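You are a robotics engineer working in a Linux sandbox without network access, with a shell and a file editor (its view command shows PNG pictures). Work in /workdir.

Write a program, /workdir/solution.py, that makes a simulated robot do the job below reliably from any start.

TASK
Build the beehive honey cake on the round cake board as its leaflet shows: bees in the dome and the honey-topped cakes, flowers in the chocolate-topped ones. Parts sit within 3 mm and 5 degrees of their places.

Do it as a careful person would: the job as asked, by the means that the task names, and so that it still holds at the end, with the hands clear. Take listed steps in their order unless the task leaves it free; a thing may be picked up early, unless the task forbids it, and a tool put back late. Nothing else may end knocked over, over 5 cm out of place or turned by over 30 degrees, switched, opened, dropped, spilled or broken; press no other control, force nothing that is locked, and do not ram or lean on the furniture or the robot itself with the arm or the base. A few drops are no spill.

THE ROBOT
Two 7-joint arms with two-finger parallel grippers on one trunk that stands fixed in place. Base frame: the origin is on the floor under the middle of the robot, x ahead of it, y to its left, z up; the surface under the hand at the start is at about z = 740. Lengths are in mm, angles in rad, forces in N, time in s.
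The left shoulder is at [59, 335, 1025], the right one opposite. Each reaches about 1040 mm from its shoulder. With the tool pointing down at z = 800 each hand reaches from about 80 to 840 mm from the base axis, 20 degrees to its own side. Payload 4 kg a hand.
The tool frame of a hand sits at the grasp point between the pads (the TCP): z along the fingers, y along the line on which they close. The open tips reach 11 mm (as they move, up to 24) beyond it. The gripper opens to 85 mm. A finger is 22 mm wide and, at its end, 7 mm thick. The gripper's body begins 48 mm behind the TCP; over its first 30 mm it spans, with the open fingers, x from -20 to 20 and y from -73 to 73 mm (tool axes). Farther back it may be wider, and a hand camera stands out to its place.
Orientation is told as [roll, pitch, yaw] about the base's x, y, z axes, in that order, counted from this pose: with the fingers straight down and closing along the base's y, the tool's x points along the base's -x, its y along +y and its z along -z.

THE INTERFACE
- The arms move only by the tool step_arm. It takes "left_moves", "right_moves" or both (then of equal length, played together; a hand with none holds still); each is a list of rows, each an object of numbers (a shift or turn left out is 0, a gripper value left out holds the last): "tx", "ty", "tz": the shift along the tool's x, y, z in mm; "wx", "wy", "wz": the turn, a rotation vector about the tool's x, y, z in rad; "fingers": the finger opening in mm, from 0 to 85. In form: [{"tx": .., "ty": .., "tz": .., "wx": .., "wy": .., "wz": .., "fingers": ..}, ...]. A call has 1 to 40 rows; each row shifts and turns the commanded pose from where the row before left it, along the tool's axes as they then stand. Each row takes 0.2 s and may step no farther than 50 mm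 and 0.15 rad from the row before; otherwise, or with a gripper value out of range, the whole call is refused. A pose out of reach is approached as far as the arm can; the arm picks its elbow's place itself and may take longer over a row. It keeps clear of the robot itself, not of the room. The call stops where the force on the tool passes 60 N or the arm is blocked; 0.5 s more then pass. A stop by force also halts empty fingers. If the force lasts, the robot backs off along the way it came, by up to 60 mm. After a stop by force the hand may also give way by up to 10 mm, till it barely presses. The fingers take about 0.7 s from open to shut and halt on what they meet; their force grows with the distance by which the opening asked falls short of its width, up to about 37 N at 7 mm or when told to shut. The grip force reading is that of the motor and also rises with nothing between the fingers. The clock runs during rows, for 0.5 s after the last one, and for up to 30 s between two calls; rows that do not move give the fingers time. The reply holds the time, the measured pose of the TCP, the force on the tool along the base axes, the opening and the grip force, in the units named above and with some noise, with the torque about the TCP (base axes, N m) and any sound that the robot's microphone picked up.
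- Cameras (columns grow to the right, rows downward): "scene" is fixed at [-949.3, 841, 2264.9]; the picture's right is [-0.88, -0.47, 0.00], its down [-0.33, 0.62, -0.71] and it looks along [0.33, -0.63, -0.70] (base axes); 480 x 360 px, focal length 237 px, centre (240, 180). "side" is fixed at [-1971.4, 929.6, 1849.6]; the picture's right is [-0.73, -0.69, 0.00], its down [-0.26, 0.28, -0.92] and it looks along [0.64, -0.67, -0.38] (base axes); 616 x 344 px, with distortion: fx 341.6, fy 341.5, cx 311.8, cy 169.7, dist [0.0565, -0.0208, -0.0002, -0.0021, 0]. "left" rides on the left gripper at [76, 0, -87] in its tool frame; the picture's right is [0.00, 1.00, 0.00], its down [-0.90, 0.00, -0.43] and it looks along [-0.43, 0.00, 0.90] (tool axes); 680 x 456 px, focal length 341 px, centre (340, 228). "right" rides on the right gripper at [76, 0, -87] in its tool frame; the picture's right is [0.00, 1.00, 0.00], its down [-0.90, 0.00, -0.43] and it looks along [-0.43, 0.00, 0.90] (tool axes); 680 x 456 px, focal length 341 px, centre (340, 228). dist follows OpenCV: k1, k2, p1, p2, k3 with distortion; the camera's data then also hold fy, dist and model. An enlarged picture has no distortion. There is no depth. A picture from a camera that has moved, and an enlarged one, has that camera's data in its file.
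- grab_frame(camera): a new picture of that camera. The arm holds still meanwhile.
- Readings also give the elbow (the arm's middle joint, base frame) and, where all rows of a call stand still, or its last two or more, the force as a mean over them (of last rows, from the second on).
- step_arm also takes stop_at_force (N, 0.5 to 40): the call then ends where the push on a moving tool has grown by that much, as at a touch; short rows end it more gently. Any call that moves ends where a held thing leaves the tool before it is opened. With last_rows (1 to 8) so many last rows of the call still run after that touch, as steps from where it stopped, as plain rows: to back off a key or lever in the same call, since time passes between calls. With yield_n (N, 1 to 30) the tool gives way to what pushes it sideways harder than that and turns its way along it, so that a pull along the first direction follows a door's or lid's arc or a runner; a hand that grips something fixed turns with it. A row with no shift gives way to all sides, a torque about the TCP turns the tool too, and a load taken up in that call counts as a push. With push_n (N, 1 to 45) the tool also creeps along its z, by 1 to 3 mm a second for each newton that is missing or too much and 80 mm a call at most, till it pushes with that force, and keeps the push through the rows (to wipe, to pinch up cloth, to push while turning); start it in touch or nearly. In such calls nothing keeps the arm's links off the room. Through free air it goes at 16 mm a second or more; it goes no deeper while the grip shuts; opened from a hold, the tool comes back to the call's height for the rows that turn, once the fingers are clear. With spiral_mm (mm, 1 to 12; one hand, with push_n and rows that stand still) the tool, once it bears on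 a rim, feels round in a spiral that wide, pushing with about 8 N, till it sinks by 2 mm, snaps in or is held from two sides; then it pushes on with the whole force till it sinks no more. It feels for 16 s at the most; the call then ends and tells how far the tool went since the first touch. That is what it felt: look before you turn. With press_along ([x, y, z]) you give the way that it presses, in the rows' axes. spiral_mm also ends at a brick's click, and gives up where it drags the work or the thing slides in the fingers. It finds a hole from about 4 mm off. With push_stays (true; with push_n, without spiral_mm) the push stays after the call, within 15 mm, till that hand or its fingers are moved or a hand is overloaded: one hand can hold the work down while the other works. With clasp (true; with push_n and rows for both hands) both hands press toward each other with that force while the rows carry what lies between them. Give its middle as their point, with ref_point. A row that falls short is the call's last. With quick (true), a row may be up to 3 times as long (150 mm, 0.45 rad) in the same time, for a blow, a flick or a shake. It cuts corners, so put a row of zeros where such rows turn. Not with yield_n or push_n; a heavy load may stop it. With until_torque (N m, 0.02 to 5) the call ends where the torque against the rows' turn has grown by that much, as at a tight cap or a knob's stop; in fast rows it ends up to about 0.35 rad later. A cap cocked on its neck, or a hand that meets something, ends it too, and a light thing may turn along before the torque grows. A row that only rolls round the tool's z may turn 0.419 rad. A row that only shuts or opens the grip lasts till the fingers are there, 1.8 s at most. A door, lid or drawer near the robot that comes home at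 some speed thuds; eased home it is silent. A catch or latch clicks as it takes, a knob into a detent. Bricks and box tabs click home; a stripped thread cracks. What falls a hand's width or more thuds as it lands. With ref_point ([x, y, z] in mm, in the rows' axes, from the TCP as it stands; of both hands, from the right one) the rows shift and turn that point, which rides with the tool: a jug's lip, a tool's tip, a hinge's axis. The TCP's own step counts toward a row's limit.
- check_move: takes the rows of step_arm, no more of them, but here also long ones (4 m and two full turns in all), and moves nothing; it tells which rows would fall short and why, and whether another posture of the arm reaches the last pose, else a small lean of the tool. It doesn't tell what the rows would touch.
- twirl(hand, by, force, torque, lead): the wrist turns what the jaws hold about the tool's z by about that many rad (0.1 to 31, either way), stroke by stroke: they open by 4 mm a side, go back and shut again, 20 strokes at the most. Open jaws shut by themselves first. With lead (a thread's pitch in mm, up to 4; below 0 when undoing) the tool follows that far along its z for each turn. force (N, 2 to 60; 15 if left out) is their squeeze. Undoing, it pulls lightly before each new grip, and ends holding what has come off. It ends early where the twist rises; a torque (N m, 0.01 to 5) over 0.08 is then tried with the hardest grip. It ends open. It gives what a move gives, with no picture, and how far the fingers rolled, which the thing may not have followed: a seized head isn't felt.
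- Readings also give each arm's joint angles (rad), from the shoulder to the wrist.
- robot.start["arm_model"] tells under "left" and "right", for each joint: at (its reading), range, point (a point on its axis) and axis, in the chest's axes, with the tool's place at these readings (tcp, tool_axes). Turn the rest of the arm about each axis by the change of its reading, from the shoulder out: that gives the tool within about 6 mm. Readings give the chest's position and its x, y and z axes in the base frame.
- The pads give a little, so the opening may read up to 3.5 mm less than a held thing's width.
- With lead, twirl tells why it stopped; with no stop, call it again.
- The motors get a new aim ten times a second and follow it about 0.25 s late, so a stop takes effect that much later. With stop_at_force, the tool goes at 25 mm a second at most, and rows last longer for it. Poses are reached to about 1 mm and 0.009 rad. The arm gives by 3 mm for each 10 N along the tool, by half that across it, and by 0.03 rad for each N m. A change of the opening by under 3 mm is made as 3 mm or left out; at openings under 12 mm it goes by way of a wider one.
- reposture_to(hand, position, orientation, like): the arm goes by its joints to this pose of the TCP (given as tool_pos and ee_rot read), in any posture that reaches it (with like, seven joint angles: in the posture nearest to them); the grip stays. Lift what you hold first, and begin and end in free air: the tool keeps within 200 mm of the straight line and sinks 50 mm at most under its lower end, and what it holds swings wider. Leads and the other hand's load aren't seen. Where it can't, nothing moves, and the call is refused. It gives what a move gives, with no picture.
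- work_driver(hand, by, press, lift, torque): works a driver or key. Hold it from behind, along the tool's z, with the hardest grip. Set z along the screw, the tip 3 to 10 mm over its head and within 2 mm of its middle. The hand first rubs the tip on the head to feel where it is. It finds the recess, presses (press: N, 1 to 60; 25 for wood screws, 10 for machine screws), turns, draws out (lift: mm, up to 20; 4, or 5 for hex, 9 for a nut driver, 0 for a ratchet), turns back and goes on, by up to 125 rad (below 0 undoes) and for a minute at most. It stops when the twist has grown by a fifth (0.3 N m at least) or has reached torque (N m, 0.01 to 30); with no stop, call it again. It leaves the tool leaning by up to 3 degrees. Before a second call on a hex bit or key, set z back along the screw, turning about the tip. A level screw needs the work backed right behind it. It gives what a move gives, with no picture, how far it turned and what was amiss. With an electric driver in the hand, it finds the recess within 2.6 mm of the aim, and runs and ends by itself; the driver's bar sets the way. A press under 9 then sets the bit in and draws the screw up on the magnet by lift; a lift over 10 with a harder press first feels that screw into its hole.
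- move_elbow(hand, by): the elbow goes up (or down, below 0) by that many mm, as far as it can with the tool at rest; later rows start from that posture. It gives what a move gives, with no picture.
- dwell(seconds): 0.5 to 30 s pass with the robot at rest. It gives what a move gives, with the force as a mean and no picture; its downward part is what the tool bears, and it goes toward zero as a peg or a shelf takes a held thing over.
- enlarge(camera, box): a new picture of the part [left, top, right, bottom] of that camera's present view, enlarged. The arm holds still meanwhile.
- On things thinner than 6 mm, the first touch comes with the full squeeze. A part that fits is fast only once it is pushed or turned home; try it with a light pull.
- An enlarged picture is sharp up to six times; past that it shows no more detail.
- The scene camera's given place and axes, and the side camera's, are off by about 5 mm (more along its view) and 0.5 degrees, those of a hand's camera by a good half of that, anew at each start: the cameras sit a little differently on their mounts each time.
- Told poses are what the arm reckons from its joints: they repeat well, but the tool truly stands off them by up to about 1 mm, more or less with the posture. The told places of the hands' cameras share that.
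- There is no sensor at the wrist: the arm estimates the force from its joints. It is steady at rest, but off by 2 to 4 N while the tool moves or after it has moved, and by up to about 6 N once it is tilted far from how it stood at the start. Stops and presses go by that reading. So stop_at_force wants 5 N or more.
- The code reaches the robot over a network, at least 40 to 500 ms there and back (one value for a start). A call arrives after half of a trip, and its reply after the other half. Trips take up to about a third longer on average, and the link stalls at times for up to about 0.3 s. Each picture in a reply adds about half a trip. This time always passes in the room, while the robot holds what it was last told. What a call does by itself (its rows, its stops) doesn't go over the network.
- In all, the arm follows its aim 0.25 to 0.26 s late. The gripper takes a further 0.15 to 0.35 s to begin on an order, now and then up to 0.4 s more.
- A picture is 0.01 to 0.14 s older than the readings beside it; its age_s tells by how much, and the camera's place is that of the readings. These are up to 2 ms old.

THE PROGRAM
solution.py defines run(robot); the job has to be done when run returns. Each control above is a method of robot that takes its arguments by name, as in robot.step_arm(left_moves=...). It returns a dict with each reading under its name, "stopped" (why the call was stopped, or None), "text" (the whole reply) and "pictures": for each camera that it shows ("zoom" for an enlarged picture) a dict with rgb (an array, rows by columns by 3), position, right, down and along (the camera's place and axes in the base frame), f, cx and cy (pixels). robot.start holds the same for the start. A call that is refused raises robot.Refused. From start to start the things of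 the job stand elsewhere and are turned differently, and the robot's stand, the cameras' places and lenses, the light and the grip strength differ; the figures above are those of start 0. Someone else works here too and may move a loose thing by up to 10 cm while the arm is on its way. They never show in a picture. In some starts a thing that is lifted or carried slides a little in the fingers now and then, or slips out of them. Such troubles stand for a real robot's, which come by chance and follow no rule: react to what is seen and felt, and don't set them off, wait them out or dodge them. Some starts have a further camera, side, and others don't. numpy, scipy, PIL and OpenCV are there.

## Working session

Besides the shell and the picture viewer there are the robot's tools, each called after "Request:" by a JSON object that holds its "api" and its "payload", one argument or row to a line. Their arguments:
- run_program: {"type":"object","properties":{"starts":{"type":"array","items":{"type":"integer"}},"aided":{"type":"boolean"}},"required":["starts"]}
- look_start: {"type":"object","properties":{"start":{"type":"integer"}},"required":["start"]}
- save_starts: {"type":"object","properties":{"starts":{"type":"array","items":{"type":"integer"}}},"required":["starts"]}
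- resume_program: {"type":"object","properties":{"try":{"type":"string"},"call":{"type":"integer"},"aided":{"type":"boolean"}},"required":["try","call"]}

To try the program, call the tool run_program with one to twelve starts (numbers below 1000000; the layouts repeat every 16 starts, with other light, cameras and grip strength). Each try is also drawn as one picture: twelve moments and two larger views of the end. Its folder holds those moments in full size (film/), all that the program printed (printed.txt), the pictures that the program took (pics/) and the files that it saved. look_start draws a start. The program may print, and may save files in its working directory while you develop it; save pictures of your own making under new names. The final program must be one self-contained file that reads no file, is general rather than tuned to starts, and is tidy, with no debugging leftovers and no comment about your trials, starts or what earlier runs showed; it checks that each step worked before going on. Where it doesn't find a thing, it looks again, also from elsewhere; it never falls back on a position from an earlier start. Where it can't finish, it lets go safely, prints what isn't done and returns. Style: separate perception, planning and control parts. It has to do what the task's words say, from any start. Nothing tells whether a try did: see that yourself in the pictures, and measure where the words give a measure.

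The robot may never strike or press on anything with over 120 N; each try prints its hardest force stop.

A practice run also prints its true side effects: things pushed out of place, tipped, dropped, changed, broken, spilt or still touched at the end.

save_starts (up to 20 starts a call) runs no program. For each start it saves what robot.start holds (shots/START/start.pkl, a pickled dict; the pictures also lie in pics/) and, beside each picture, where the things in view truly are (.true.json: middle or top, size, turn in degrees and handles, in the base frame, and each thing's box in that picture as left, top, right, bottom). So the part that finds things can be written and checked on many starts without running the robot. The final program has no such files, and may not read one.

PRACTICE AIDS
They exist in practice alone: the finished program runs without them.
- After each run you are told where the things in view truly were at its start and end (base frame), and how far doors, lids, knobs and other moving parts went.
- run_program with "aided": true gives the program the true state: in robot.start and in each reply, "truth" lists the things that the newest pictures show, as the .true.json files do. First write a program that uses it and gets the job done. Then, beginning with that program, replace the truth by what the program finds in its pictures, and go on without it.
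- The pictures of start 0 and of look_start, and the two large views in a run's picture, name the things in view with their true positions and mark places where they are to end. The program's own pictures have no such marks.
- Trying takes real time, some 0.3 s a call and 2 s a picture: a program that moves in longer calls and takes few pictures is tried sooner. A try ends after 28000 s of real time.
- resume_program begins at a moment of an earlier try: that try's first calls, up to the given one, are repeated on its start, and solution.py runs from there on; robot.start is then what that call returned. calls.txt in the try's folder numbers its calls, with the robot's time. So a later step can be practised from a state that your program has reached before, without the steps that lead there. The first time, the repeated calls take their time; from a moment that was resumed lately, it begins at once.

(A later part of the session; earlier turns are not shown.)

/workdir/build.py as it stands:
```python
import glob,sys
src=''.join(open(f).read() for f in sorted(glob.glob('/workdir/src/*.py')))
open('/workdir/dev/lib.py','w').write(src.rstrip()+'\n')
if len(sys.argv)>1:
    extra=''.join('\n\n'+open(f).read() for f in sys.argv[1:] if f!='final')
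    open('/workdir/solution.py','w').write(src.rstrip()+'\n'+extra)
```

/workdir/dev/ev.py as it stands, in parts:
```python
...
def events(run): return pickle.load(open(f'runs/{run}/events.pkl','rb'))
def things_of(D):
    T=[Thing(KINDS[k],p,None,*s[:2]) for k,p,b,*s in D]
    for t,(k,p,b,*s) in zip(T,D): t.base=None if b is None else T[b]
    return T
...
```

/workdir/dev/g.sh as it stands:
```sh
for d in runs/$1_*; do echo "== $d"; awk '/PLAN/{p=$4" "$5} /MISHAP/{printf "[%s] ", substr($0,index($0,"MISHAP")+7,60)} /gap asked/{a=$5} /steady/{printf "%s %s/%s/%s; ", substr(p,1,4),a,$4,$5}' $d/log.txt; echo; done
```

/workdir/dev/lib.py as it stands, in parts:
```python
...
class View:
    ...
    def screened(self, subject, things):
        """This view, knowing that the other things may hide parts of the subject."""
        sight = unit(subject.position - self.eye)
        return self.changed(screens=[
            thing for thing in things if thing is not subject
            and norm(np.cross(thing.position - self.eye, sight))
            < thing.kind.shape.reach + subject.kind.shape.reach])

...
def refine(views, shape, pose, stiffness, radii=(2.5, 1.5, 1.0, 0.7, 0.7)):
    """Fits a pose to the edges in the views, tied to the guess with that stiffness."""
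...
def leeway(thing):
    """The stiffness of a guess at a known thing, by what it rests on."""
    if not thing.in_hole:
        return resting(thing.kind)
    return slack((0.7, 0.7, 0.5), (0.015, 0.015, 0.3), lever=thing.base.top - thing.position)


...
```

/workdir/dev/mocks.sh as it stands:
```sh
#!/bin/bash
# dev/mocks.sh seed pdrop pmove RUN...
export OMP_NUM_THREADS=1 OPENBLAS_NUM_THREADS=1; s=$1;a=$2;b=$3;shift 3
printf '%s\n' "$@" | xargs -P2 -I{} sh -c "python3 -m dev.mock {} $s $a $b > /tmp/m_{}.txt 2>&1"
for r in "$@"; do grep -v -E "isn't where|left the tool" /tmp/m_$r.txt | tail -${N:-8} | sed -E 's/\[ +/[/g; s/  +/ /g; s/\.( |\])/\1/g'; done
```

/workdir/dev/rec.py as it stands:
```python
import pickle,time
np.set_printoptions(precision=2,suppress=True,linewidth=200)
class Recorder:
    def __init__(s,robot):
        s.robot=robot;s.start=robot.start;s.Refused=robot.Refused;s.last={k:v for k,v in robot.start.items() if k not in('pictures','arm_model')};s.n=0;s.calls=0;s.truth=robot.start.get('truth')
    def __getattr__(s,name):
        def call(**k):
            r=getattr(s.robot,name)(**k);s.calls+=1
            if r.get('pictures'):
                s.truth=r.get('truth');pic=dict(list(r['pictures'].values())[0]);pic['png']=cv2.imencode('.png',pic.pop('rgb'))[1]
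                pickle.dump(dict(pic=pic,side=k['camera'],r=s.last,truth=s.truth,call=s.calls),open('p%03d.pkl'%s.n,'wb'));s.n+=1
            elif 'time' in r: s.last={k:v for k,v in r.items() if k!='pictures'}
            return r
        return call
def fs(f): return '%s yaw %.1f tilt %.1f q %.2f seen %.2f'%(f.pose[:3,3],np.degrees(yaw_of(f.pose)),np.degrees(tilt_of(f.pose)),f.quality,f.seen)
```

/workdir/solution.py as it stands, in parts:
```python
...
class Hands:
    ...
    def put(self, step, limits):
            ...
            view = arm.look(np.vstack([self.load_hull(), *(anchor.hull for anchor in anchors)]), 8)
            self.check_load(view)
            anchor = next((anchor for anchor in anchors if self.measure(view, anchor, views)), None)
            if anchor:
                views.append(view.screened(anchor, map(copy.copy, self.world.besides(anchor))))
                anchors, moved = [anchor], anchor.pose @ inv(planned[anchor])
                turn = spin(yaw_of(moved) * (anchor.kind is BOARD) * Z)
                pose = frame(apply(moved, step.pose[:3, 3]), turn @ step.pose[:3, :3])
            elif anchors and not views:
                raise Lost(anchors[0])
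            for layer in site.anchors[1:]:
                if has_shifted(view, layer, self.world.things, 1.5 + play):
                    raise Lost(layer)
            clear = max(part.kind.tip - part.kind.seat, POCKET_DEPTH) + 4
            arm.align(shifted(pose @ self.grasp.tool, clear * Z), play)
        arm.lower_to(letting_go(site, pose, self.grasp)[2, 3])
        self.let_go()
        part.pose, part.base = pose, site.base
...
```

```bash
cd /workdir; cat dev/mock.py | cut -c1-260; head -30 /tmp/m_062_start406.txt | cut -c1-160
```

```text
# python3 -m dev.mock CKFILE seed pdrop pmove : the job's logic on a kinematic mock with ideal perception
from dev.ev import *
ck,seed,pdrop,pmove=sys.argv[1],int(sys.argv[2]),float(sys.argv[3]),float(sys.argv[4]);rng=np.random.default_rng(seed);V=os.environ.get('V')
S=pickle.load(open(glob.glob(f'runs/{ck}/ck*.pkl' if '/' not in ck else ck)[0] if '/' in ck else min(glob.glob(f'runs/{ck}/ck*.pkl'),key=lambda f:int(f.split('ck')[-1][:-4])),'rb'))
TW=World();TW.things=things_of(S['things']);TW.clutter=cKDTree(S['cells'])
class Robot:
    class Refused(Exception): pass
    def __init__(s):
        s.start=pickle.load(open('shots/0/start.pkl','rb'));r=s.r={k:v for k,v in s.start.items() if k!='pictures'};s.t=0;s.pics=0;s.held={}
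        chest=frame(r['chest position'],np.array(r['chest axes']).T);s.L={h:Linkage(r['arm_model'][h],chest) for h in('left','right')}
        s.T={h:toolpose(r,h) for h in s.L}
    def reply(s,h,stopped=None):
        s.r[h+'_tool_pos']=s.T[h][:3,3];s.r[h+'_ee_rot']=Rotation.from_matrix(s.T[h][:3,:3]@POINTING_DOWN).as_euler('xyz');s.r[h+'_grip_force']=3. if h in s.held else .1;s.t+=.8
        return dict(s.r,stopped=stopped,text='')
    def release(s,h,fall):
        t,rel=s.held.pop(h);k=t.kind;b=TW.under(t)
        if k.tip:
            for c in TW.things:
                if c.kind in(HONEY,CHOCOLATE,DOME) and flat_distance(c.position,t.position)<2 and tilt_of(t.pose)<.1 and t.position[2]-c.top[2]<k.tip:
                    assert not TW.resting_on(c);t.pose=level(c.top+k.seat*Z,yaw_of(t.pose)+rng.normal()*.02);t.base=c;return
        for n in range(99):
            if fall or n: t.pose=frame(t.position+np.r_[rng.normal(size=2)*(fall+2*n),0],spin(rng.normal()*.2*Z)@t.pose[:3,:3])
            t.base=TW.under(Thing(k,shifted(t.pose,300*Z))) if 0 else TW.under(t)
            rest=max([r for r in k.rests if not k.tip or r[2,2]<.8],key=lambda r:r[2,:3]@t.pose[2,:3]);p=level((*t.position[:2],t.floor),yaw_of(t.pose@inv(rest)))@rest
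            if not fall or TW.room(np.c_[apply(p,k.shape.hull.vertices),np.zeros(len(k.shape.hull.vertices))],[t])>-1: break
        if t.base and t.base.kind is BOARD and any(pl.kind.radius==k.radius and not pl.below and flat_distance(apply(t.base.pose,pl.point),p[:3,3])<2 for pl in leaflet()): p=shifted(p,-6*Z)
        t.pose=p
    def step_arm(s,stop_at_force=None,**k):
        (key,rows),=k.items();h=key[:-6];assert 1<=len(rows)<=40
        drop=rng.integers(len(rows)) if h in s.held and 'fingers' not in rows[0] and rng.random()<pdrop else -1
        for i,w in enumerate(rows):
            d=np.array([w.get(n,0) for n in('tx','ty','tz','wx','wy','wz')]);assert norm(d[:3])<=50 and norm(d[3:])<=.15,d;s.t+=.2
            s.T[h]=s.T[h]@frame(d[:3],spin(d[3:]));q=s.L[h].follow(np.array(s.r[h+'_joint angles']),[s.T[h]],-.05);assert q is not None;s.r[h+'_joint angles']=q
            if h in s.held: s.held[h][0].pose=s.T[h]@s.held[h][1]
            gap=s.r[h+'_finger_gap'];tip=apply(s.T[h],18*Z)
            if 'fingers' in w:
                assert 0<=w['fingers']<=85;s.r[h+'_finger_gap']=w['fingers']
                if h in s.held and (w['fingers']>gap)!=s.held[h][0].kind.held_inside: s.release(h,0)
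                elif h not in s.held and len(rows)==3 and i==2:
                    t=min((t for t in TW.things if t.kind not in(BOARD,RACK) and not TW.resting_on(t)),key=lambda t:t.kind.shape.distance(t.pose,tip))
                    if t.kind.shape.distance(t.pose,tip)<10 and (w['fingers']>gap)==t.kind.held_inside: s.held[h]=t,inv(s.T[h])@t.pose;t.base=None
            near=[t for t in TW.things if t.kind.shape.distance(t.pose,tip)<25]
            if TW.room(placed(s.T[h],hand_balls(s.r[h+'_finger_gap'])),near+[x[0] for x in s.held.values()])<-1: print('  COLLISION',s.T[h][:3,3])
            if i==drop: t=s.held[h][0];s.release(h,6);print('%4.0f  *drop'%s.t,t.kind.name,t.position.round(),t.base and t.base.kind.name);return s.reply(h,'the held thing left the tool')
        return s.reply(h)
    def reposture_to(s,hand,position,orientation,like):
        s.T[hand]=s.L[hand].forward(np.array(like))[0];s.r[hand+'_joint angles']=like;return s.reply(hand)
    def dwell(s,seconds): return s.reply('left')
    def pic(s,f=341.,c=(340,228)): s.pics+=1;s.t+=.5;return dict(s.start['pictures']['left'],f=f,cx=c[0],cy=c[1])
    def grab_frame(s,camera): return dict(pictures={camera:s.start['pictures'][camera] if s.t==0 else s.pic()})
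    def enlarge(s,camera,box):
        assert 0<=box[0]<box[2]<=680 and 0<=box[1]<box[3]<=456;z=680/(box[2]-box[0]);return dict(pictures=dict(zoom=s.pic(341*z,((340-box[0])*z,(228-box[1])*z))))
R=Robot()
def seen(v,t): return v.shows(apply(t.pose,t.kind.shape.hull.vertices)).mean()>.15
def noisy(t,like=None):
    p=frame(t.position+np.r_[rng.normal(size=2)*.3,0],t.pose[:3,:3])
    return p if t.kind.shows_yaw else level(p[:3,3],0 if like is None else yaw_of(like))
def m_track(view,thing,things,earlier=()):
    c=[t for t in TW.all_of(thing.kind) if norm(t.position-thing.position)<12 and seen(view,t)]
    if c and not c[0].base and c[0].kind is not BOARD and not R.held and not TW.resting_on(c[0]) and rng.random()<pmove:
        for _ in range(20):
            p=shifted(c[0].pose,rng.uniform(20,100)*heading(rng.uniform(0,7)))
            if TW.room(np.r_[p[:3,3],c[0].kind.radius+5][None],c)>0: c[0].pose=p;print('%4.0f  *moved'%R.t,thing.kind.name);return None
    return Fit(noisy(c[0],thing.pose),.95,1) if c else None
def m_held(view,kind,held): return next((Fit(rel if kind.shows_yaw else held,.95,1) for t,rel in R.held.values()),None)
def m_detect(views,kinds,known=(),floor=TABLE):
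    return [Thing(t.kind,noisy(t)) for t in TW.things if t.kind in kinds and abs(t.floor-floor)<7 and not t.in_hole and any(seen(v,t) for v in views) and not any(overlap(t,o) for o in known)]
def m_dark(view,ring):
    t=TW.all_of(DOORWAY)[0];w=heading(around(360));d=np.exp(-(wrap(around(360)-yaw_of(t.pose)+TAU/4)/.1)**2)*.8
    return np.where((unit(view.eye-ring.position-59*w)*w).sum(1)>.3,d,np.nan)
lib.track,lib.track_held,lib.detect,lib.doorway_darkness=m_track,m_held,m_detect,m_dark
lib.fit_pads=lambda *a:Fit(np.eye(4),1,1);lib.stereo_points=lambda *a:np.zeros((0,3));lib.pillars=lambda *a:S['cells'][np.unique(S['cells'][:,:2],axis=0,return_index=True)[1]]
lib.colour_marks=lambda view,kind,others:np.reshape([view.project(t.position) for t in TW.all_of(kind) if seen(view,t) and not any(overlap(t,o) for o in others if o.kind is kind)],(-1,2))
def m_examine(views,thing,things):
    c=[t for t in TW.all_of(thing.kind) if norm(t.position-thing.position)<15 and all(seen(v,t) for v in views)]
    return Fit(noisy(c[0],thing.pose),.95,1) if c else None
lib.examine=m_examine
if V:
    _s=lib.Job.study
    def study(j,t,p): r=_s(j,t,p);print('%4.0f study'%R.t,t.kind.name,p[:3,3].round(),r,t.base and t.base.kind.name);return r
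    lib.Job.study=study
    _m=lib.Mishap.__init__
    lib.Mishap.__init__=lambda s,*a:(print('%4.0f M'%R.t,*a),_m(s,*a))[1]
_p=lib.plan_step;N=[0]
def plan(world,arms,part,goals,grip=None,*a):
    t0=time.time();st=_p(world,arms,part,goals,grip,*a);N[0]+=1
    if V or not st or st.cost>12: print('%4.0f'%R.t,part.kind.name,part.position.round(),'%.0fs'%(time.time()-t0),st and '%s %.1f w%.0f %s'%(st.arm.side,st.cost,st.grasp.width,'goal' if st.site in goals else 'hold' if st.site.base else 'table'))
    return st
lib.plan_step=plan
lib.run(R)
b=TW.all_of(BOARD)[0];bad=[]
for i,p in enumerate(leaflet()):
    t=min(TW.all_of(p.kind),key=lambda t:norm(t.position-apply(b.pose,p.point)))
    if norm(t.position-apply(b.pose,p.point))>3 or p.kind.folds and abs(wrap(yaw_of(t.pose)-yaw_of(b.pose),TAU/p.kind.folds))>5*DEGREE: bad.append(i)
print('END',ck,'t %.0f pics %d plans %d cpu %.0f'%(R.t,R.pics,N[0],time.process_time()),'BAD %s'%bad if bad else 'ok')
 139  *moved widest plain layer
widest plain layer: the widest plain layer isn't where it was
 178  *drop widest plain layer [637. 152. 776.] doorway layer
widest plain layer: the held thing left the tool
narrow layer: the narrow layer isn't where it was
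narrow layer: the narrow layer isn't where it was
 378  *moved narrow layer
narrow layer: the narrow layer isn't where it was
narrow layer: the narrow layer isn't where it was
narrow layer: the narrow layer isn't where it was
narrow layer: the narrow layer isn't where it was
 510  *moved narrow layer
narrow layer: the narrow layer isn't where it was
narrow layer: the narrow layer isn't where it was
narrow layer: the narrow layer isn't where it was
 612  *moved narrow layer
narrow layer: the narrow layer isn't where it was
narrow layer: the narrow layer isn't where it was
narrow layer: the narrow layer isn't where it was
narrow layer: the narrow layer isn't where it was
narrow layer: the narrow layer isn't where it was
 783  *moved narrow layer
narrow layer: the narrow layer isn't where it was
narrow layer: the narrow layer isn't where it was
narrow layer: the narrow layer isn't where it was
narrow layer: the narrow layer isn't where it was
narrow layer: the narrow layer isn't where it was
narrow layer: the narrow layer isn't where it was
narrow layer: the narrow layer isn't where it was
narrow layer: the narrow layer isn't where it was
```

```bash
cd /workdir && sed -i 's/len(rows)==3 and i==2:/len(rows) in (2,3) and i==len(rows)-1:/' dev/mock.py && timeout 400 dev/mocks.sh 1 0.1 0.05 062_start213 062_start406; python3 build.py dev/rec.py dev/log.py
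```

```text
1346 *drop sugar flower [639 248 802] chocolate-topped cake
1486 sugar bee [640 -40 747] 1s None
1490 sugar bee [640 -40 747] 1s None
1558 *drop sugar bee [701 200 799] honey-topped cake
1573 sugar bee [700 200 799] 2s left 13.8 w21 table
1646 *drop sugar bee [724 204 799] honey-topped cake
1735 *drop sugar bee [711 210 799] honey-topped cake
END 062_start213 t 1871 pics 390 plans 56 cpu 91 ok
1391 *drop sugar bee [550 189 799] honey-topped cake
1416 *drop sugar bee [546 188 799] honey-topped cake
1486 sugar bee [449 -44 747] 2s left 13.7 w22 table
1501 *drop sugar bee [461 -79 747] None
1532 *drop sugar bee [461 -71 747] None
1598 *drop sugar bee [558 190 798] honey-topped cake
1722 *drop sugar flower [618 -222 750] None
END 062_start406 t 1802 pics 364 plans 51 cpu 78 ok
```

Request:
{"api": "run_program", "payload": {
  "starts": [403,407,408,409,410,501]
}}

```text
start 403: the program ran to its end; ended at 957 s after 616 calls; force stops 0; side effects: none; picture: runs/063_start403/film.png
truly, at the start (base frame, mm): round cake board middle [655.0, 0.0, 753.0], turned -90.0 degrees; doorway cake layer middle [427.0, 327.0, 748.0], turned -157.0 degrees; widest plain cake layer middle [740.0, 212.0, 748.0], turned -88.0 degrees; wide cake layer middle [621.0, 393.0, 748.0], turned -91.0 degrees; medium cake layer middle [592.0, 249.0, 748.0], turned -103.0 degrees; narrow cake layer middle [770.0, -184.0, 748.0], turned -84.0 degrees; solid cake layer middle [725.0, -401.0, 748.0], turned 123.0 degrees; glazed cake dome middle [782.0, -301.0, 751.0], turned -10.0 degrees; honey-topped comb cake middle [362.0, -307.0, 756.0], turned 141.0 degrees; chocolate-topped comb cake middle [680.0, -176.0, 756.0], turned -63.0 degrees; honey-topped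 comb cake middle [885.0, -324.0, 756.0], turned 142.0 degrees; chocolate-topped comb cake middle [372.0, -412.0, 756.0], turned -9.0 degrees; honey-topped comb cake middle [714.0, -311.0, 756.0], turned -94.0 degrees; chocolate-topped comb cake middle [398.0, -218.0, 756.0], turned -30.0 degrees; sugar bee middle [478.0, 46.0, 747.0], turned -78.0 degrees; sugar flower middle [465.0, -16.0, 756.0], turned -18.0 degrees
truly, at the end (base frame, mm): round cake board middle [655.0, 0.0, 753.0], turned -90.0 degrees; doorway cake layer middle [655.0, 0.0, 768.0], turned -90.0 degrees; widest plain cake layer middle [655.0, 1.0, 784.0], turned -104.0 degrees; wide cake layer middle [654.0, 0.0, 800.0], turned -122.0 degrees; medium cake layer middle [654.0, 1.0, 816.0], turned -161.0 degrees; narrow cake layer middle [655.0, 0.0, 832.0], turned -70.0 degrees; solid cake layer middle [655.0, 0.0, 848.0], turned 123.0 degrees; glazed cake dome middle [655.0, 0.0, 867.0], turned 19.0 degrees; honey-topped comb cake middle [577.0, 46.0, 776.0], turned -90.0 degrees; chocolate-topped comb cake middle [734.0, -46.0, 776.0], turned -150.0 degrees; honey-topped comb cake middle [656.0, -92.0, 776.0], turned -90.0 degrees; chocolate-topped comb cake middle [576.0, -46.0, 776.0], turned 90.0 degrees; honey-topped comb cake middle [733.0, 46.0, 776.0], turned -150.0 degrees; chocolate-topped comb cake middle [655.0, 90.0, 776.0], turned 90.0 degrees; sugar bee middle [656.0, 0.0, 877.0], turned -90.0 degrees; star die middle [355.0, -628.0, 763.0], turned -90.0 degrees
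medium layer: the medium layer isn't where it was
dome: stopped in row 6 (right hand): the held thing left the tool
honey-topped cake: stopped in row 22 (right hand): the held thing left the tool
sugar flower: the sugar flower isn't where it was

start 407: the program ran to its end; ended at 972 s after 575 calls; force stops 0; side effects: none; picture: runs/063_start407/film.png
truly, at the start (base frame, mm): round cake board middle [610.0, 100.0, 753.0], turned -89.0 degrees; doorway cake layer middle [546.0, 452.0, 748.0], turned -171.0 degrees; widest plain cake layer middle [683.0, 302.0, 748.0], turned -85.0 degrees; wide cake layer middle [829.0, 453.0, 748.0], turned 111.0 degrees; medium cake layer middle [401.0, 355.0, 748.0], turned -82.0 degrees; narrow cake layer middle [693.0, -130.0, 748.0], turned -143.0 degrees; solid cake layer middle [678.0, -309.0, 748.0], turned -170.0 degrees; glazed cake dome middle [602.0, -371.0, 751.0], turned 20.0 degrees; honey-topped comb cake middle [605.0, -454.0, 756.0], turned 84.0 degrees; chocolate-topped comb cake middle [387.0, -253.0, 756.0], turned -87.0 degrees; honey-topped comb cake middle [369.0, -331.0, 756.0], turned -104.0 degrees; chocolate-topped comb cake middle [385.0, 104.0, 756.0], turned -115.0 degrees; honey-topped comb cake middle [877.0, -181.0, 756.0], turned 132.0 degrees; chocolate-topped comb cake middle [736.0, -232.0, 756.0], turned -72.0 degrees; sugar bee middle [440.0, 261.0, 747.0], turned 133.0 degrees; sugar flower middle [373.0, -32.0, 756.0], turned -137.0 degrees
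truly, at the end (base frame, mm): round cake board middle [610.0, 100.0, 753.0], turned -89.0 degrees; doorway cake layer middle [610.0, 100.0, 768.0], turned -88.0 degrees; widest plain cake layer middle [610.0, 100.0, 784.0], turned -115.0 degrees; wide cake layer middle [610.0, 99.0, 800.0], turned 21.0 degrees; medium cake layer middle [609.0, 100.0, 816.0], turned -111.0 degrees; narrow cake layer middle [610.0, 100.0, 832.0], turned 159.0 degrees; solid cake layer middle [609.0, 100.0, 848.0], turned -94.0 degrees; glazed cake dome middle [610.0, 100.0, 867.0], turned 127.0 degrees; honey-topped comb cake middle [610.0, 9.0, 776.0], turned 31.0 degrees; chocolate-topped comb cake middle [532.0, 53.0, 776.0], turned -149.0 degrees; honey-topped comb cake middle [687.0, 146.0, 776.0], turned -149.0 degrees; chocolate-topped comb cake middle [609.0, 191.0, 776.0], turned -29.0 degrees; chocolate-topped comb cake middle [689.0, 55.0, 776.0], turned -89.0 degrees; sugar bee middle [609.0, 100.0, 877.0], turned -88.0 degrees; star die middle [305.0, -528.0, 763.0], turned -90.0 degrees; flower die middle [385.0, -528.0, 763.0], turned -90.0 degrees

start 408: the program ran to its end; ended at 1214 s after 609 calls; force stops 0; side effects: none; picture: runs/063_start408/film.png
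truly, at the start (base frame, mm): round cake board middle [676.0, 217.0, 753.0], turned -91.0 degrees; doorway cake layer middle [487.0, 579.0, 748.0], turned -73.0 degrees; widest plain cake layer middle [746.0, 424.0, 748.0], turned 3.0 degrees; wide cake layer middle [718.0, 560.0, 748.0], turned -87.0 degrees; medium cake layer middle [447.0, 359.0, 748.0], turned -141.0 degrees; narrow cake layer middle [789.0, 8.0, 748.0], turned -90.0 degrees; solid cake layer middle [734.0, -102.0, 748.0], turned 98.0 degrees; glazed cake dome middle [871.0, -191.0, 751.0], turned 53.0 degrees; honey-topped comb cake middle [694.0, 23.0, 756.0], turned 106.0 degrees; chocolate-topped comb cake middle [365.0, -153.0, 756.0], turned 31.0 degrees; honey-topped comb cake middle [614.0, -261.0, 756.0], turned -169.0 degrees; chocolate-topped comb cake middle [619.0, -151.0, 756.0], turned -138.0 degrees; honey-topped comb cake middle [920.0, -94.0, 756.0], turned -124.0 degrees; chocolate-topped comb cake middle [760.0, -183.0, 756.0], turned 57.0 degrees; sugar bee middle [369.0, 72.0, 747.0], turned -29.0 degrees; sugar flower middle [433.0, 261.0, 756.0], turned -4.0 degrees
truly, at the end (base frame, mm): round cake board middle [619.0, 232.0, 753.0], turned -92.0 degrees; doorway cake layer middle [619.0, 232.0, 768.0], turned -91.0 degrees; widest plain cake layer middle [619.0, 232.0, 784.0], turned -14.0 degrees; wide cake layer middle [619.0, 232.0, 800.0], turned -133.0 degrees; medium cake layer middle [619.0, 232.0, 816.0], turned -157.0 degrees; narrow cake layer middle [620.0, 232.0, 832.0], turned -77.0 degrees; solid cake layer middle [619.0, 232.0, 848.0], turned 171.0 degrees; glazed cake dome middle [619.0, 233.0, 867.0], turned 83.0 degrees; honey-topped comb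 cake middle [699.0, 275.0, 776.0], turned 149.0 degrees; chocolate-topped comb cake middle [540.0, 189.0, 776.0], turned -32.0 degrees; honey-topped comb cake middle [541.0, 280.0, 776.0], turned -92.0 degrees; chocolate-topped comb cake middle [621.0, 324.0, 776.0], turned -152.0 degrees; honey-topped comb cake middle [617.0, 141.0, 776.0], turned -92.0 degrees; chocolate-topped comb cake middle [697.0, 185.0, 776.0], turned 89.0 degrees; sugar bee middle [617.0, 142.0, 791.0], turned -91.0 degrees; sugar flower middle [697.0, 185.0, 790.0], turned -19.0 degrees
doorway layer: the board isn't where it was

start 409: the program ran to its end; ended at 1051 s after 611 calls; force stops 0; side effects: none; picture: runs/063_start409/film.png
truly, at the start (base frame, mm): round cake board middle [655.0, 150.0, 753.0], turned -90.0 degrees; doorway cake layer middle [404.0, 487.0, 748.0], turned -83.0 degrees; widest plain cake layer middle [613.0, 392.0, 748.0], turned -89.0 degrees; wide cake layer middle [854.0, 495.0, 748.0], turned -77.0 degrees; medium cake layer middle [430.0, 343.0, 748.0], turned -113.0 degrees; narrow cake layer middle [792.0, -358.0, 748.0], turned 23.0 degrees; solid cake layer middle [806.0, -147.0, 748.0], turned -69.0 degrees; glazed cake dome middle [777.0, -241.0, 751.0], turned -171.0 degrees; honey-topped comb cake middle [621.0, -49.0, 756.0], turned -114.0 degrees; chocolate-topped comb cake middle [700.0, -88.0, 756.0], turned -103.0 degrees; honey-topped comb cake middle [696.0, -168.0, 756.0], turned 10.0 degrees; chocolate-topped comb cake middle [466.0, 31.0, 756.0], turned 29.0 degrees; honey-topped comb cake middle [463.0, -120.0, 756.0], turned -153.0 degrees; chocolate-topped comb cake middle [918.0, -141.0, 756.0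], turned 12.0 degrees; sugar bee middle [638.0, -237.0, 747.0], turned -119.0 degrees; sugar bee middle [686.0, -309.0, 747.0], turned 179.0 degrees
truly, at the end (base frame, mm): round cake board middle [582.0, 168.0, 753.0], turned -91.0 degrees; doorway cake layer middle [583.0, 168.0, 768.0], turned -90.0 degrees; widest plain cake layer middle [583.0, 168.0, 784.0], turned -105.0 degrees; wide cake layer middle [582.0, 167.0, 800.0], turned -168.0 degrees; medium cake layer middle [582.0, 167.0, 816.0], turned -129.0 degrees; narrow cake layer middle [583.0, 168.0, 832.0], turned 67.0 degrees; solid cake layer middle [583.0, 168.0, 848.0], turned -40.0 degrees; glazed cake dome middle [583.0, 169.0, 867.0], turned -126.0 degrees; honey-topped comb cake middle [505.0, 215.0, 776.0], turned -151.0 degrees; chocolate-topped comb cake middle [661.0, 121.0, 776.0], turned 29.0 degrees; honey-topped comb cake middle [663.0, 212.0, 776.0], turned -91.0 degrees; chocolate-topped comb cake middle [584.0, 260.0, 776.0], turned 89.0 degrees; honey-topped comb cake middle [581.0, 78.0, 776.0], turned -151.0 degrees; chocolate-topped comb cake middle [503.0, 124.0, 776.0], turned -31.0 degrees; sugar bee middle [663.0, 212.0, 791.0], turned -89.0 degrees; sugar flower middle [503.0, 124.0, 790.0], turned 53.0 degrees
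doorway layer: stopped in row 6 (left hand): the force on the tool changed by as much as was asked
doorway layer: the board isn't where it was

start 410: the program ran to its end; ended at 1023 s after 623 calls; force stops 0; side effects: none; picture: runs/063_start410/film.png
truly, at the start (base frame, mm): round cake board middle [588.0, 104.0, 753.0], turned -90.0 degrees; doorway cake layer middle [426.0, 375.0, 748.0], turned -119.0 degrees; widest plain cake layer middle [695.0, 305.0, 748.0], turned -90.0 degrees; wide cake layer middle [828.0, 437.0, 748.0], turned -73.0 degrees; medium cake layer middle [566.0, 349.0, 748.0], turned 1.0 degrees; narrow cake layer middle [698.0, -207.0, 748.0], turned -157.0 degrees; solid cake layer middle [792.0, -373.0, 748.0], turned -177.0 degrees; glazed cake dome middle [590.0, -202.0, 751.0], turned 125.0 degrees; honey-topped comb cake middle [642.0, -416.0, 756.0], turned 20.0 degrees; chocolate-topped comb cake middle [321.0, -124.0, 756.0], turned 71.0 degrees; honey-topped comb cake middle [409.0, -287.0, 756.0], turned 114.0 degrees; chocolate-topped comb cake middle [536.0, -441.0, 756.0], turned -154.0 degrees; honey-topped comb cake middle [393.0, 4.0, 756.0], turned -84.0 degrees; chocolate-topped comb cake middle [810.0, -232.0, 756.0], turned 66.0 degrees; sugar bee middle [690.0, -114.0, 747.0], turned -116.0 degrees; sugar flower middle [541.0, -129.0, 756.0], turned 93.0 degrees
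truly, at the end (base frame, mm): round cake board middle [588.0, 104.0, 753.0], turned -90.0 degrees; doorway cake layer middle [587.0, 104.0, 768.0], turned -92.0 degrees; widest plain cake layer middle [588.0, 104.0, 784.0], turned -120.0 degrees; wide cake layer middle [587.0, 105.0, 800.0], turned -58.0 degrees; medium cake layer middle [588.0, 105.0, 816.0], turned -29.0 degrees; narrow cake layer middle [588.0, 104.0, 832.0], turned -171.0 degrees; solid cake layer middle [588.0, 104.0, 848.0], turned -131.0 degrees; glazed cake dome middle [588.0, 104.0, 867.0], turned -129.0 degrees; honey-topped comb cake middle [666.0, 150.0, 776.0], turned 30.0 degrees; chocolate-topped comb cake middle [509.0, 59.0, 776.0], turned 30.0 degrees; honey-topped comb cake middle [508.0, 149.0, 776.0], turned -29.0 degrees; chocolate-topped comb cake middle [588.0, 196.0, 776.0], turned 150.0 degrees; honey-topped comb cake middle [587.0, 14.0, 776.0], turned -90.0 degrees; chocolate-topped comb cake middle [666.0, 59.0, 776.0], turned 31.0 degrees; sugar bee middle [508.0, 150.0, 791.0], turned -89.0 degrees; sugar flower middle [509.0, 58.0, 790.0], turned 126.0 degrees
sugar flower: the sugar flower isn't where it was
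sugar flower: stopped in row 3 (right hand): the held thing left the tool

start 501: the program ran to its end; ended at 1160 s after 603 calls; force stops 0; side effects: none; picture: runs/063_start501/film.png
truly, at the start (base frame, mm): round cake board middle [641.0, 156.0, 753.0], turned -89.0 degrees; doorway cake layer middle [590.0, 532.0, 748.0], turned 87.0 degrees; widest plain cake layer middle [716.0, 365.0, 748.0], turned -78.0 degrees; wide cake layer middle [754.0, 507.0, 748.0], turned -93.0 degrees; medium cake layer middle [559.0, 382.0, 748.0], turned -66.0 degrees; narrow cake layer middle [964.0, -122.0, 748.0], turned -156.0 degrees; solid cake layer middle [847.0, -294.0, 748.0], turned 8.0 degrees; glazed cake dome middle [684.0, -202.0, 751.0], turned -120.0 degrees; honey-topped comb cake middle [464.0, 118.0, 756.0], turned 98.0 degrees; chocolate-topped comb cake middle [678.0, -60.0, 756.0], turned 140.0 degrees; honey-topped comb cake middle [767.0, -69.0, 756.0], turned 166.0 degrees; chocolate-topped comb cake middle [611.0, -177.0, 756.0], turned -84.0 degrees; honey-topped comb cake middle [437.0, -145.0, 756.0], turned -145.0 degrees; chocolate-topped comb cake middle [429.0, -348.0, 756.0], turned 43.0 degrees; sugar bee middle [681.0, -266.0, 747.0], turned -53.0 degrees; sugar flower middle [598.0, -260.0, 756.0], turned -4.0 degrees
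truly, at the end (base frame, mm): round cake board middle [641.0, 156.0, 753.0], turned -89.0 degrees; doorway cake layer middle [641.0, 157.0, 768.0], turned -89.0 degrees; widest plain cake layer middle [641.0, 156.0, 784.0], turned -92.0 degrees; wide cake layer middle [641.0, 156.0, 800.0], turned -106.0 degrees; medium cake layer middle [641.0, 156.0, 816.0], turned -80.0 degrees; narrow cake layer middle [641.0, 156.0, 832.0], turned -110.0 degrees; solid cake layer middle [641.0, 157.0, 848.0], turned 68.0 degrees; glazed cake dome middle [641.0, 157.0, 867.0], turned -164.0 degrees; honey-topped comb cake middle [562.0, 200.0, 776.0], turned 151.0 degrees; chocolate-topped comb cake middle [639.0, 248.0, 776.0], turned 91.0 degrees; honey-topped comb cake middle [642.0, 66.0, 776.0], turned -89.0 degrees; chocolate-topped comb cake middle [563.0, 109.0, 776.0], turned 32.0 degrees; honey-topped comb cake middle [718.0, 203.0, 776.0], turned -89.0 degrees; chocolate-topped comb cake middle [720.0, 113.0, 776.0], turned 31.0 degrees; sugar bee middle [642.0, 65.0, 791.0], turned -89.0 degrees; sugar flower middle [564.0, 109.0, 790.0], turned -17.0 degrees
chocolate-topped cake: stopped in row 7 (left hand): the held thing left the tool
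sugar bee: the sugar bee isn't where it was
```

```bash
cd /workdir; dev/g.sh 063; grep -h INSPECT runs/063_*/log.txt; export OMP_NUM_THREADS=1; python3 -m dev.sum 063
```

```text
== runs/063_start403
[the medium layer isn't where it was] narr 71.6/72.1/0.8; soli 54.8/55.1/1.1; dome 37.4/37.5/1.4; [stopped in row 6 (right hand): the held thing left the tool] hone 41.6/40.8/1.9; hone 41.6/40.8/1.9; hone 41.6/41.3/1.6; [stopped in row 22 (right hand): the held thing left the tool] [stopped in row 1 (right hand): the held thing left the tool] choc 41.6/42.4/1.9; choc 41.6/42.1/1.7; [stopped in row 2 (left hand): the held thing left the tool] choc 41.6/42.1/1.7; [the sugar flower isn't where it was] 
== runs/063_start407
narr 71.6/72.0/0.7; narr 71.6/70.5/1.1; soli 54.8/55.5/1.0; dome 37.4/37.5/1.2; [stopped in row 1 (left hand): the held thing left the tool] hone 41.6/42.8/1.6; hone 41.6/42.0/1.2; hone 41.6/40.8/2.9; choc 41.6/42.0/2.0; choc 41.6/42.0/1.2; [stopped in row 1 (left hand): the held thing left the tool] choc 41.6/42.5/1.4; 
== runs/063_start408
[the board isn't where it was] narr 71.6/70.1/1.4; soli 54.8/55.7/2.0; dome 37.4/37.6/1.4; hone 41.6/41.9/1.8; hone 41.6/41.9/0.9; hone 41.6/40.3/3.0; [stopped in row 1 (right hand): the held thing left the tool] choc 41.6/42.4/1.6; choc 41.6/41.9/1.2; choc 41.6/42.4/1.2; choc 41.6/41.6/1.1; 
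== runs/063_start409
[stopped in row 6 (left hand): the force on the tool changed ] [the board isn't where it was] narr 71.6/71.3/1.5; soli 54.8/54.8/2.0; dome 37.4/37.1/1.5; hone 41.6/41.5/2.4; hone 41.6/42.0/1.4; [stopped in row 1 (left hand): the held thing left the tool] hone 41.6/42.3/1.1; choc 41.6/41.5/1.6; choc 41.6/42.0/1.3; [stopped in row 2 (right hand): the held thing left the tool] choc 41.6/42.3/2.1; 
== runs/063_start410
[stopped in row 1 (right hand): the held thing left the tool] narr 71.6/72.0/0.3; narr 71.6/72.0/1.2; soli 54.8/55.7/1.1; dome 37.4/38.1/1.5; hone 41.6/42.9/1.6; hone 41.6/42.4/1.2; hone 41.6/42.4/1.1; choc 41.6/42.4/1.4; [stopped in row 2 (left hand): the held thing left the tool] choc 41.6/42.4/2.0; choc 41.6/42.4/1.1; [the sugar flower isn't where it was] [stopped in row 3 (right hand): the held thing left the tool] [the sugar flower isn't where it was] 
== runs/063_start501
narr 71.6/70.5/1.6; narr 71.6/69.9/1.0; soli 54.8/55.6/1.1; dome 37.4/38.0/1.0; hone 41.6/42.1/0.9; [stopped in row 1 (left hand): the held thing left the tool] hone 41.6/42.4/0.9; hone 41.6/41.6/1.5; choc 41.6/42.1/1.3; choc 41.6/40.8/2.0; [stopped in row 7 (left hand): the held thing left the tool] choc 41.6/40.8/2.2; [the sugar bee isn't where it was] [the arm has no free way] 
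 950 c614 INSPECT 0.6/0.0 0.6/0.0 1.0/0.0 0.7/0.0 0.0/0.0 0.5/0.0 0.7/0.0 1.0/0.4 1.2/0.1 0.8/0.2 0.4/0.1 0.8/0.2 0.9/0.5 0.3/0.8 0.2/1.4 0.2/1.3 0.0/1.6 0.6/0.2 0.4/0.4 0.2/0.1
 966 c574 INSPECT 0.6/1.1 0.6/0.0 0.5/0.0 0.3/0.0 0.3/0.0 0.3/0.0 0.2/0.0 0.7/0.1 1.3/0.0 1.4/0.1 0.3/0.7 0.5/0.3 0.1/0.1 0.3/0.9 0.3/1.4 0.3/1.2 0.2/1.0 0.3/0.2 0.3/0.4 0.7/0.3
1205 c607 INSPECT 0.7/0.5 0.7/0.0 0.6/0.0 0.4/0.0 0.6/0.0 0.5/0.0 0.7/0.0 0.1/0.2 0.2/0.3 0.6/0.5 0.2/0.2 0.8/0.5 0.7/0.1 0.2/1.5 0.1/1.8 0.2/0.4 0.1/1.3 0.4/0.2 0.6/0.2 0.3/0.3
1047 c610 INSPECT 0.4/0.0 0.3/0.0 0.7/0.0 0.6/0.0 0.1/0.0 0.7/0.0 1.1/0.0 0.9/0.0 0.5/0.3 0.6/0.1 0.3/0.2 0.9/0.1 0.3/0.4 0.1/2.0 0.3/2.2 0.5/0.6 0.2/1.6 0.4/0.5 0.5/0.5 0.4/0.1
1018 c622 INSPECT 0.2/2.3 0.2/0.0 0.4/0.0 0.7/0.0 0.6/0.0 0.2/0.0 0.8/0.0 0.8/0.5 0.7/0.0 0.6/0.7 1.6/0.1 0.9/0.1 0.2/0.3 0.5/1.5 0.3/1.1 0.1/1.2 0.0/1.3 0.1/0.6 0.4/0.4 0.3/0.3
1154 c602 INSPECT 0.7/0.1 0.7/0.0 0.4/0.0 0.2/0.0 0.5/0.0 1.3/0.0 0.6/0.0 0.4/0.0 0.8/0.0 0.4/0.2 0.8/0.2 0.8/0.2 0.6/0.7 0.3/1.7 0.0/1.9 0.4/0.7 0.2/1.1 0.6/0.3 0.4/0.2 0.7/0.3
063_start403 inspections 1 worst [1.2 1.6]  surveys 1 studies 3 plans 29 none 0
063_start407 inspections 1 worst [1.4 1.4]  surveys 1 studies 0 plans 25 none 0
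063_start408 inspections 1 worst [0.8 1.8]  surveys 1 studies 3 plans 27 none 0
063_start409 inspections 1 worst [1.1 2.2]  surveys 1 studies 3 plans 27 none 0
063_start410 inspections 1 worst [1.6 2.3]  surveys 1 studies 3 plans 28 none 0
063_start501 inspections 1 worst [1.3 1.9]  surveys 1 studies 1 plans 29 none 0
```

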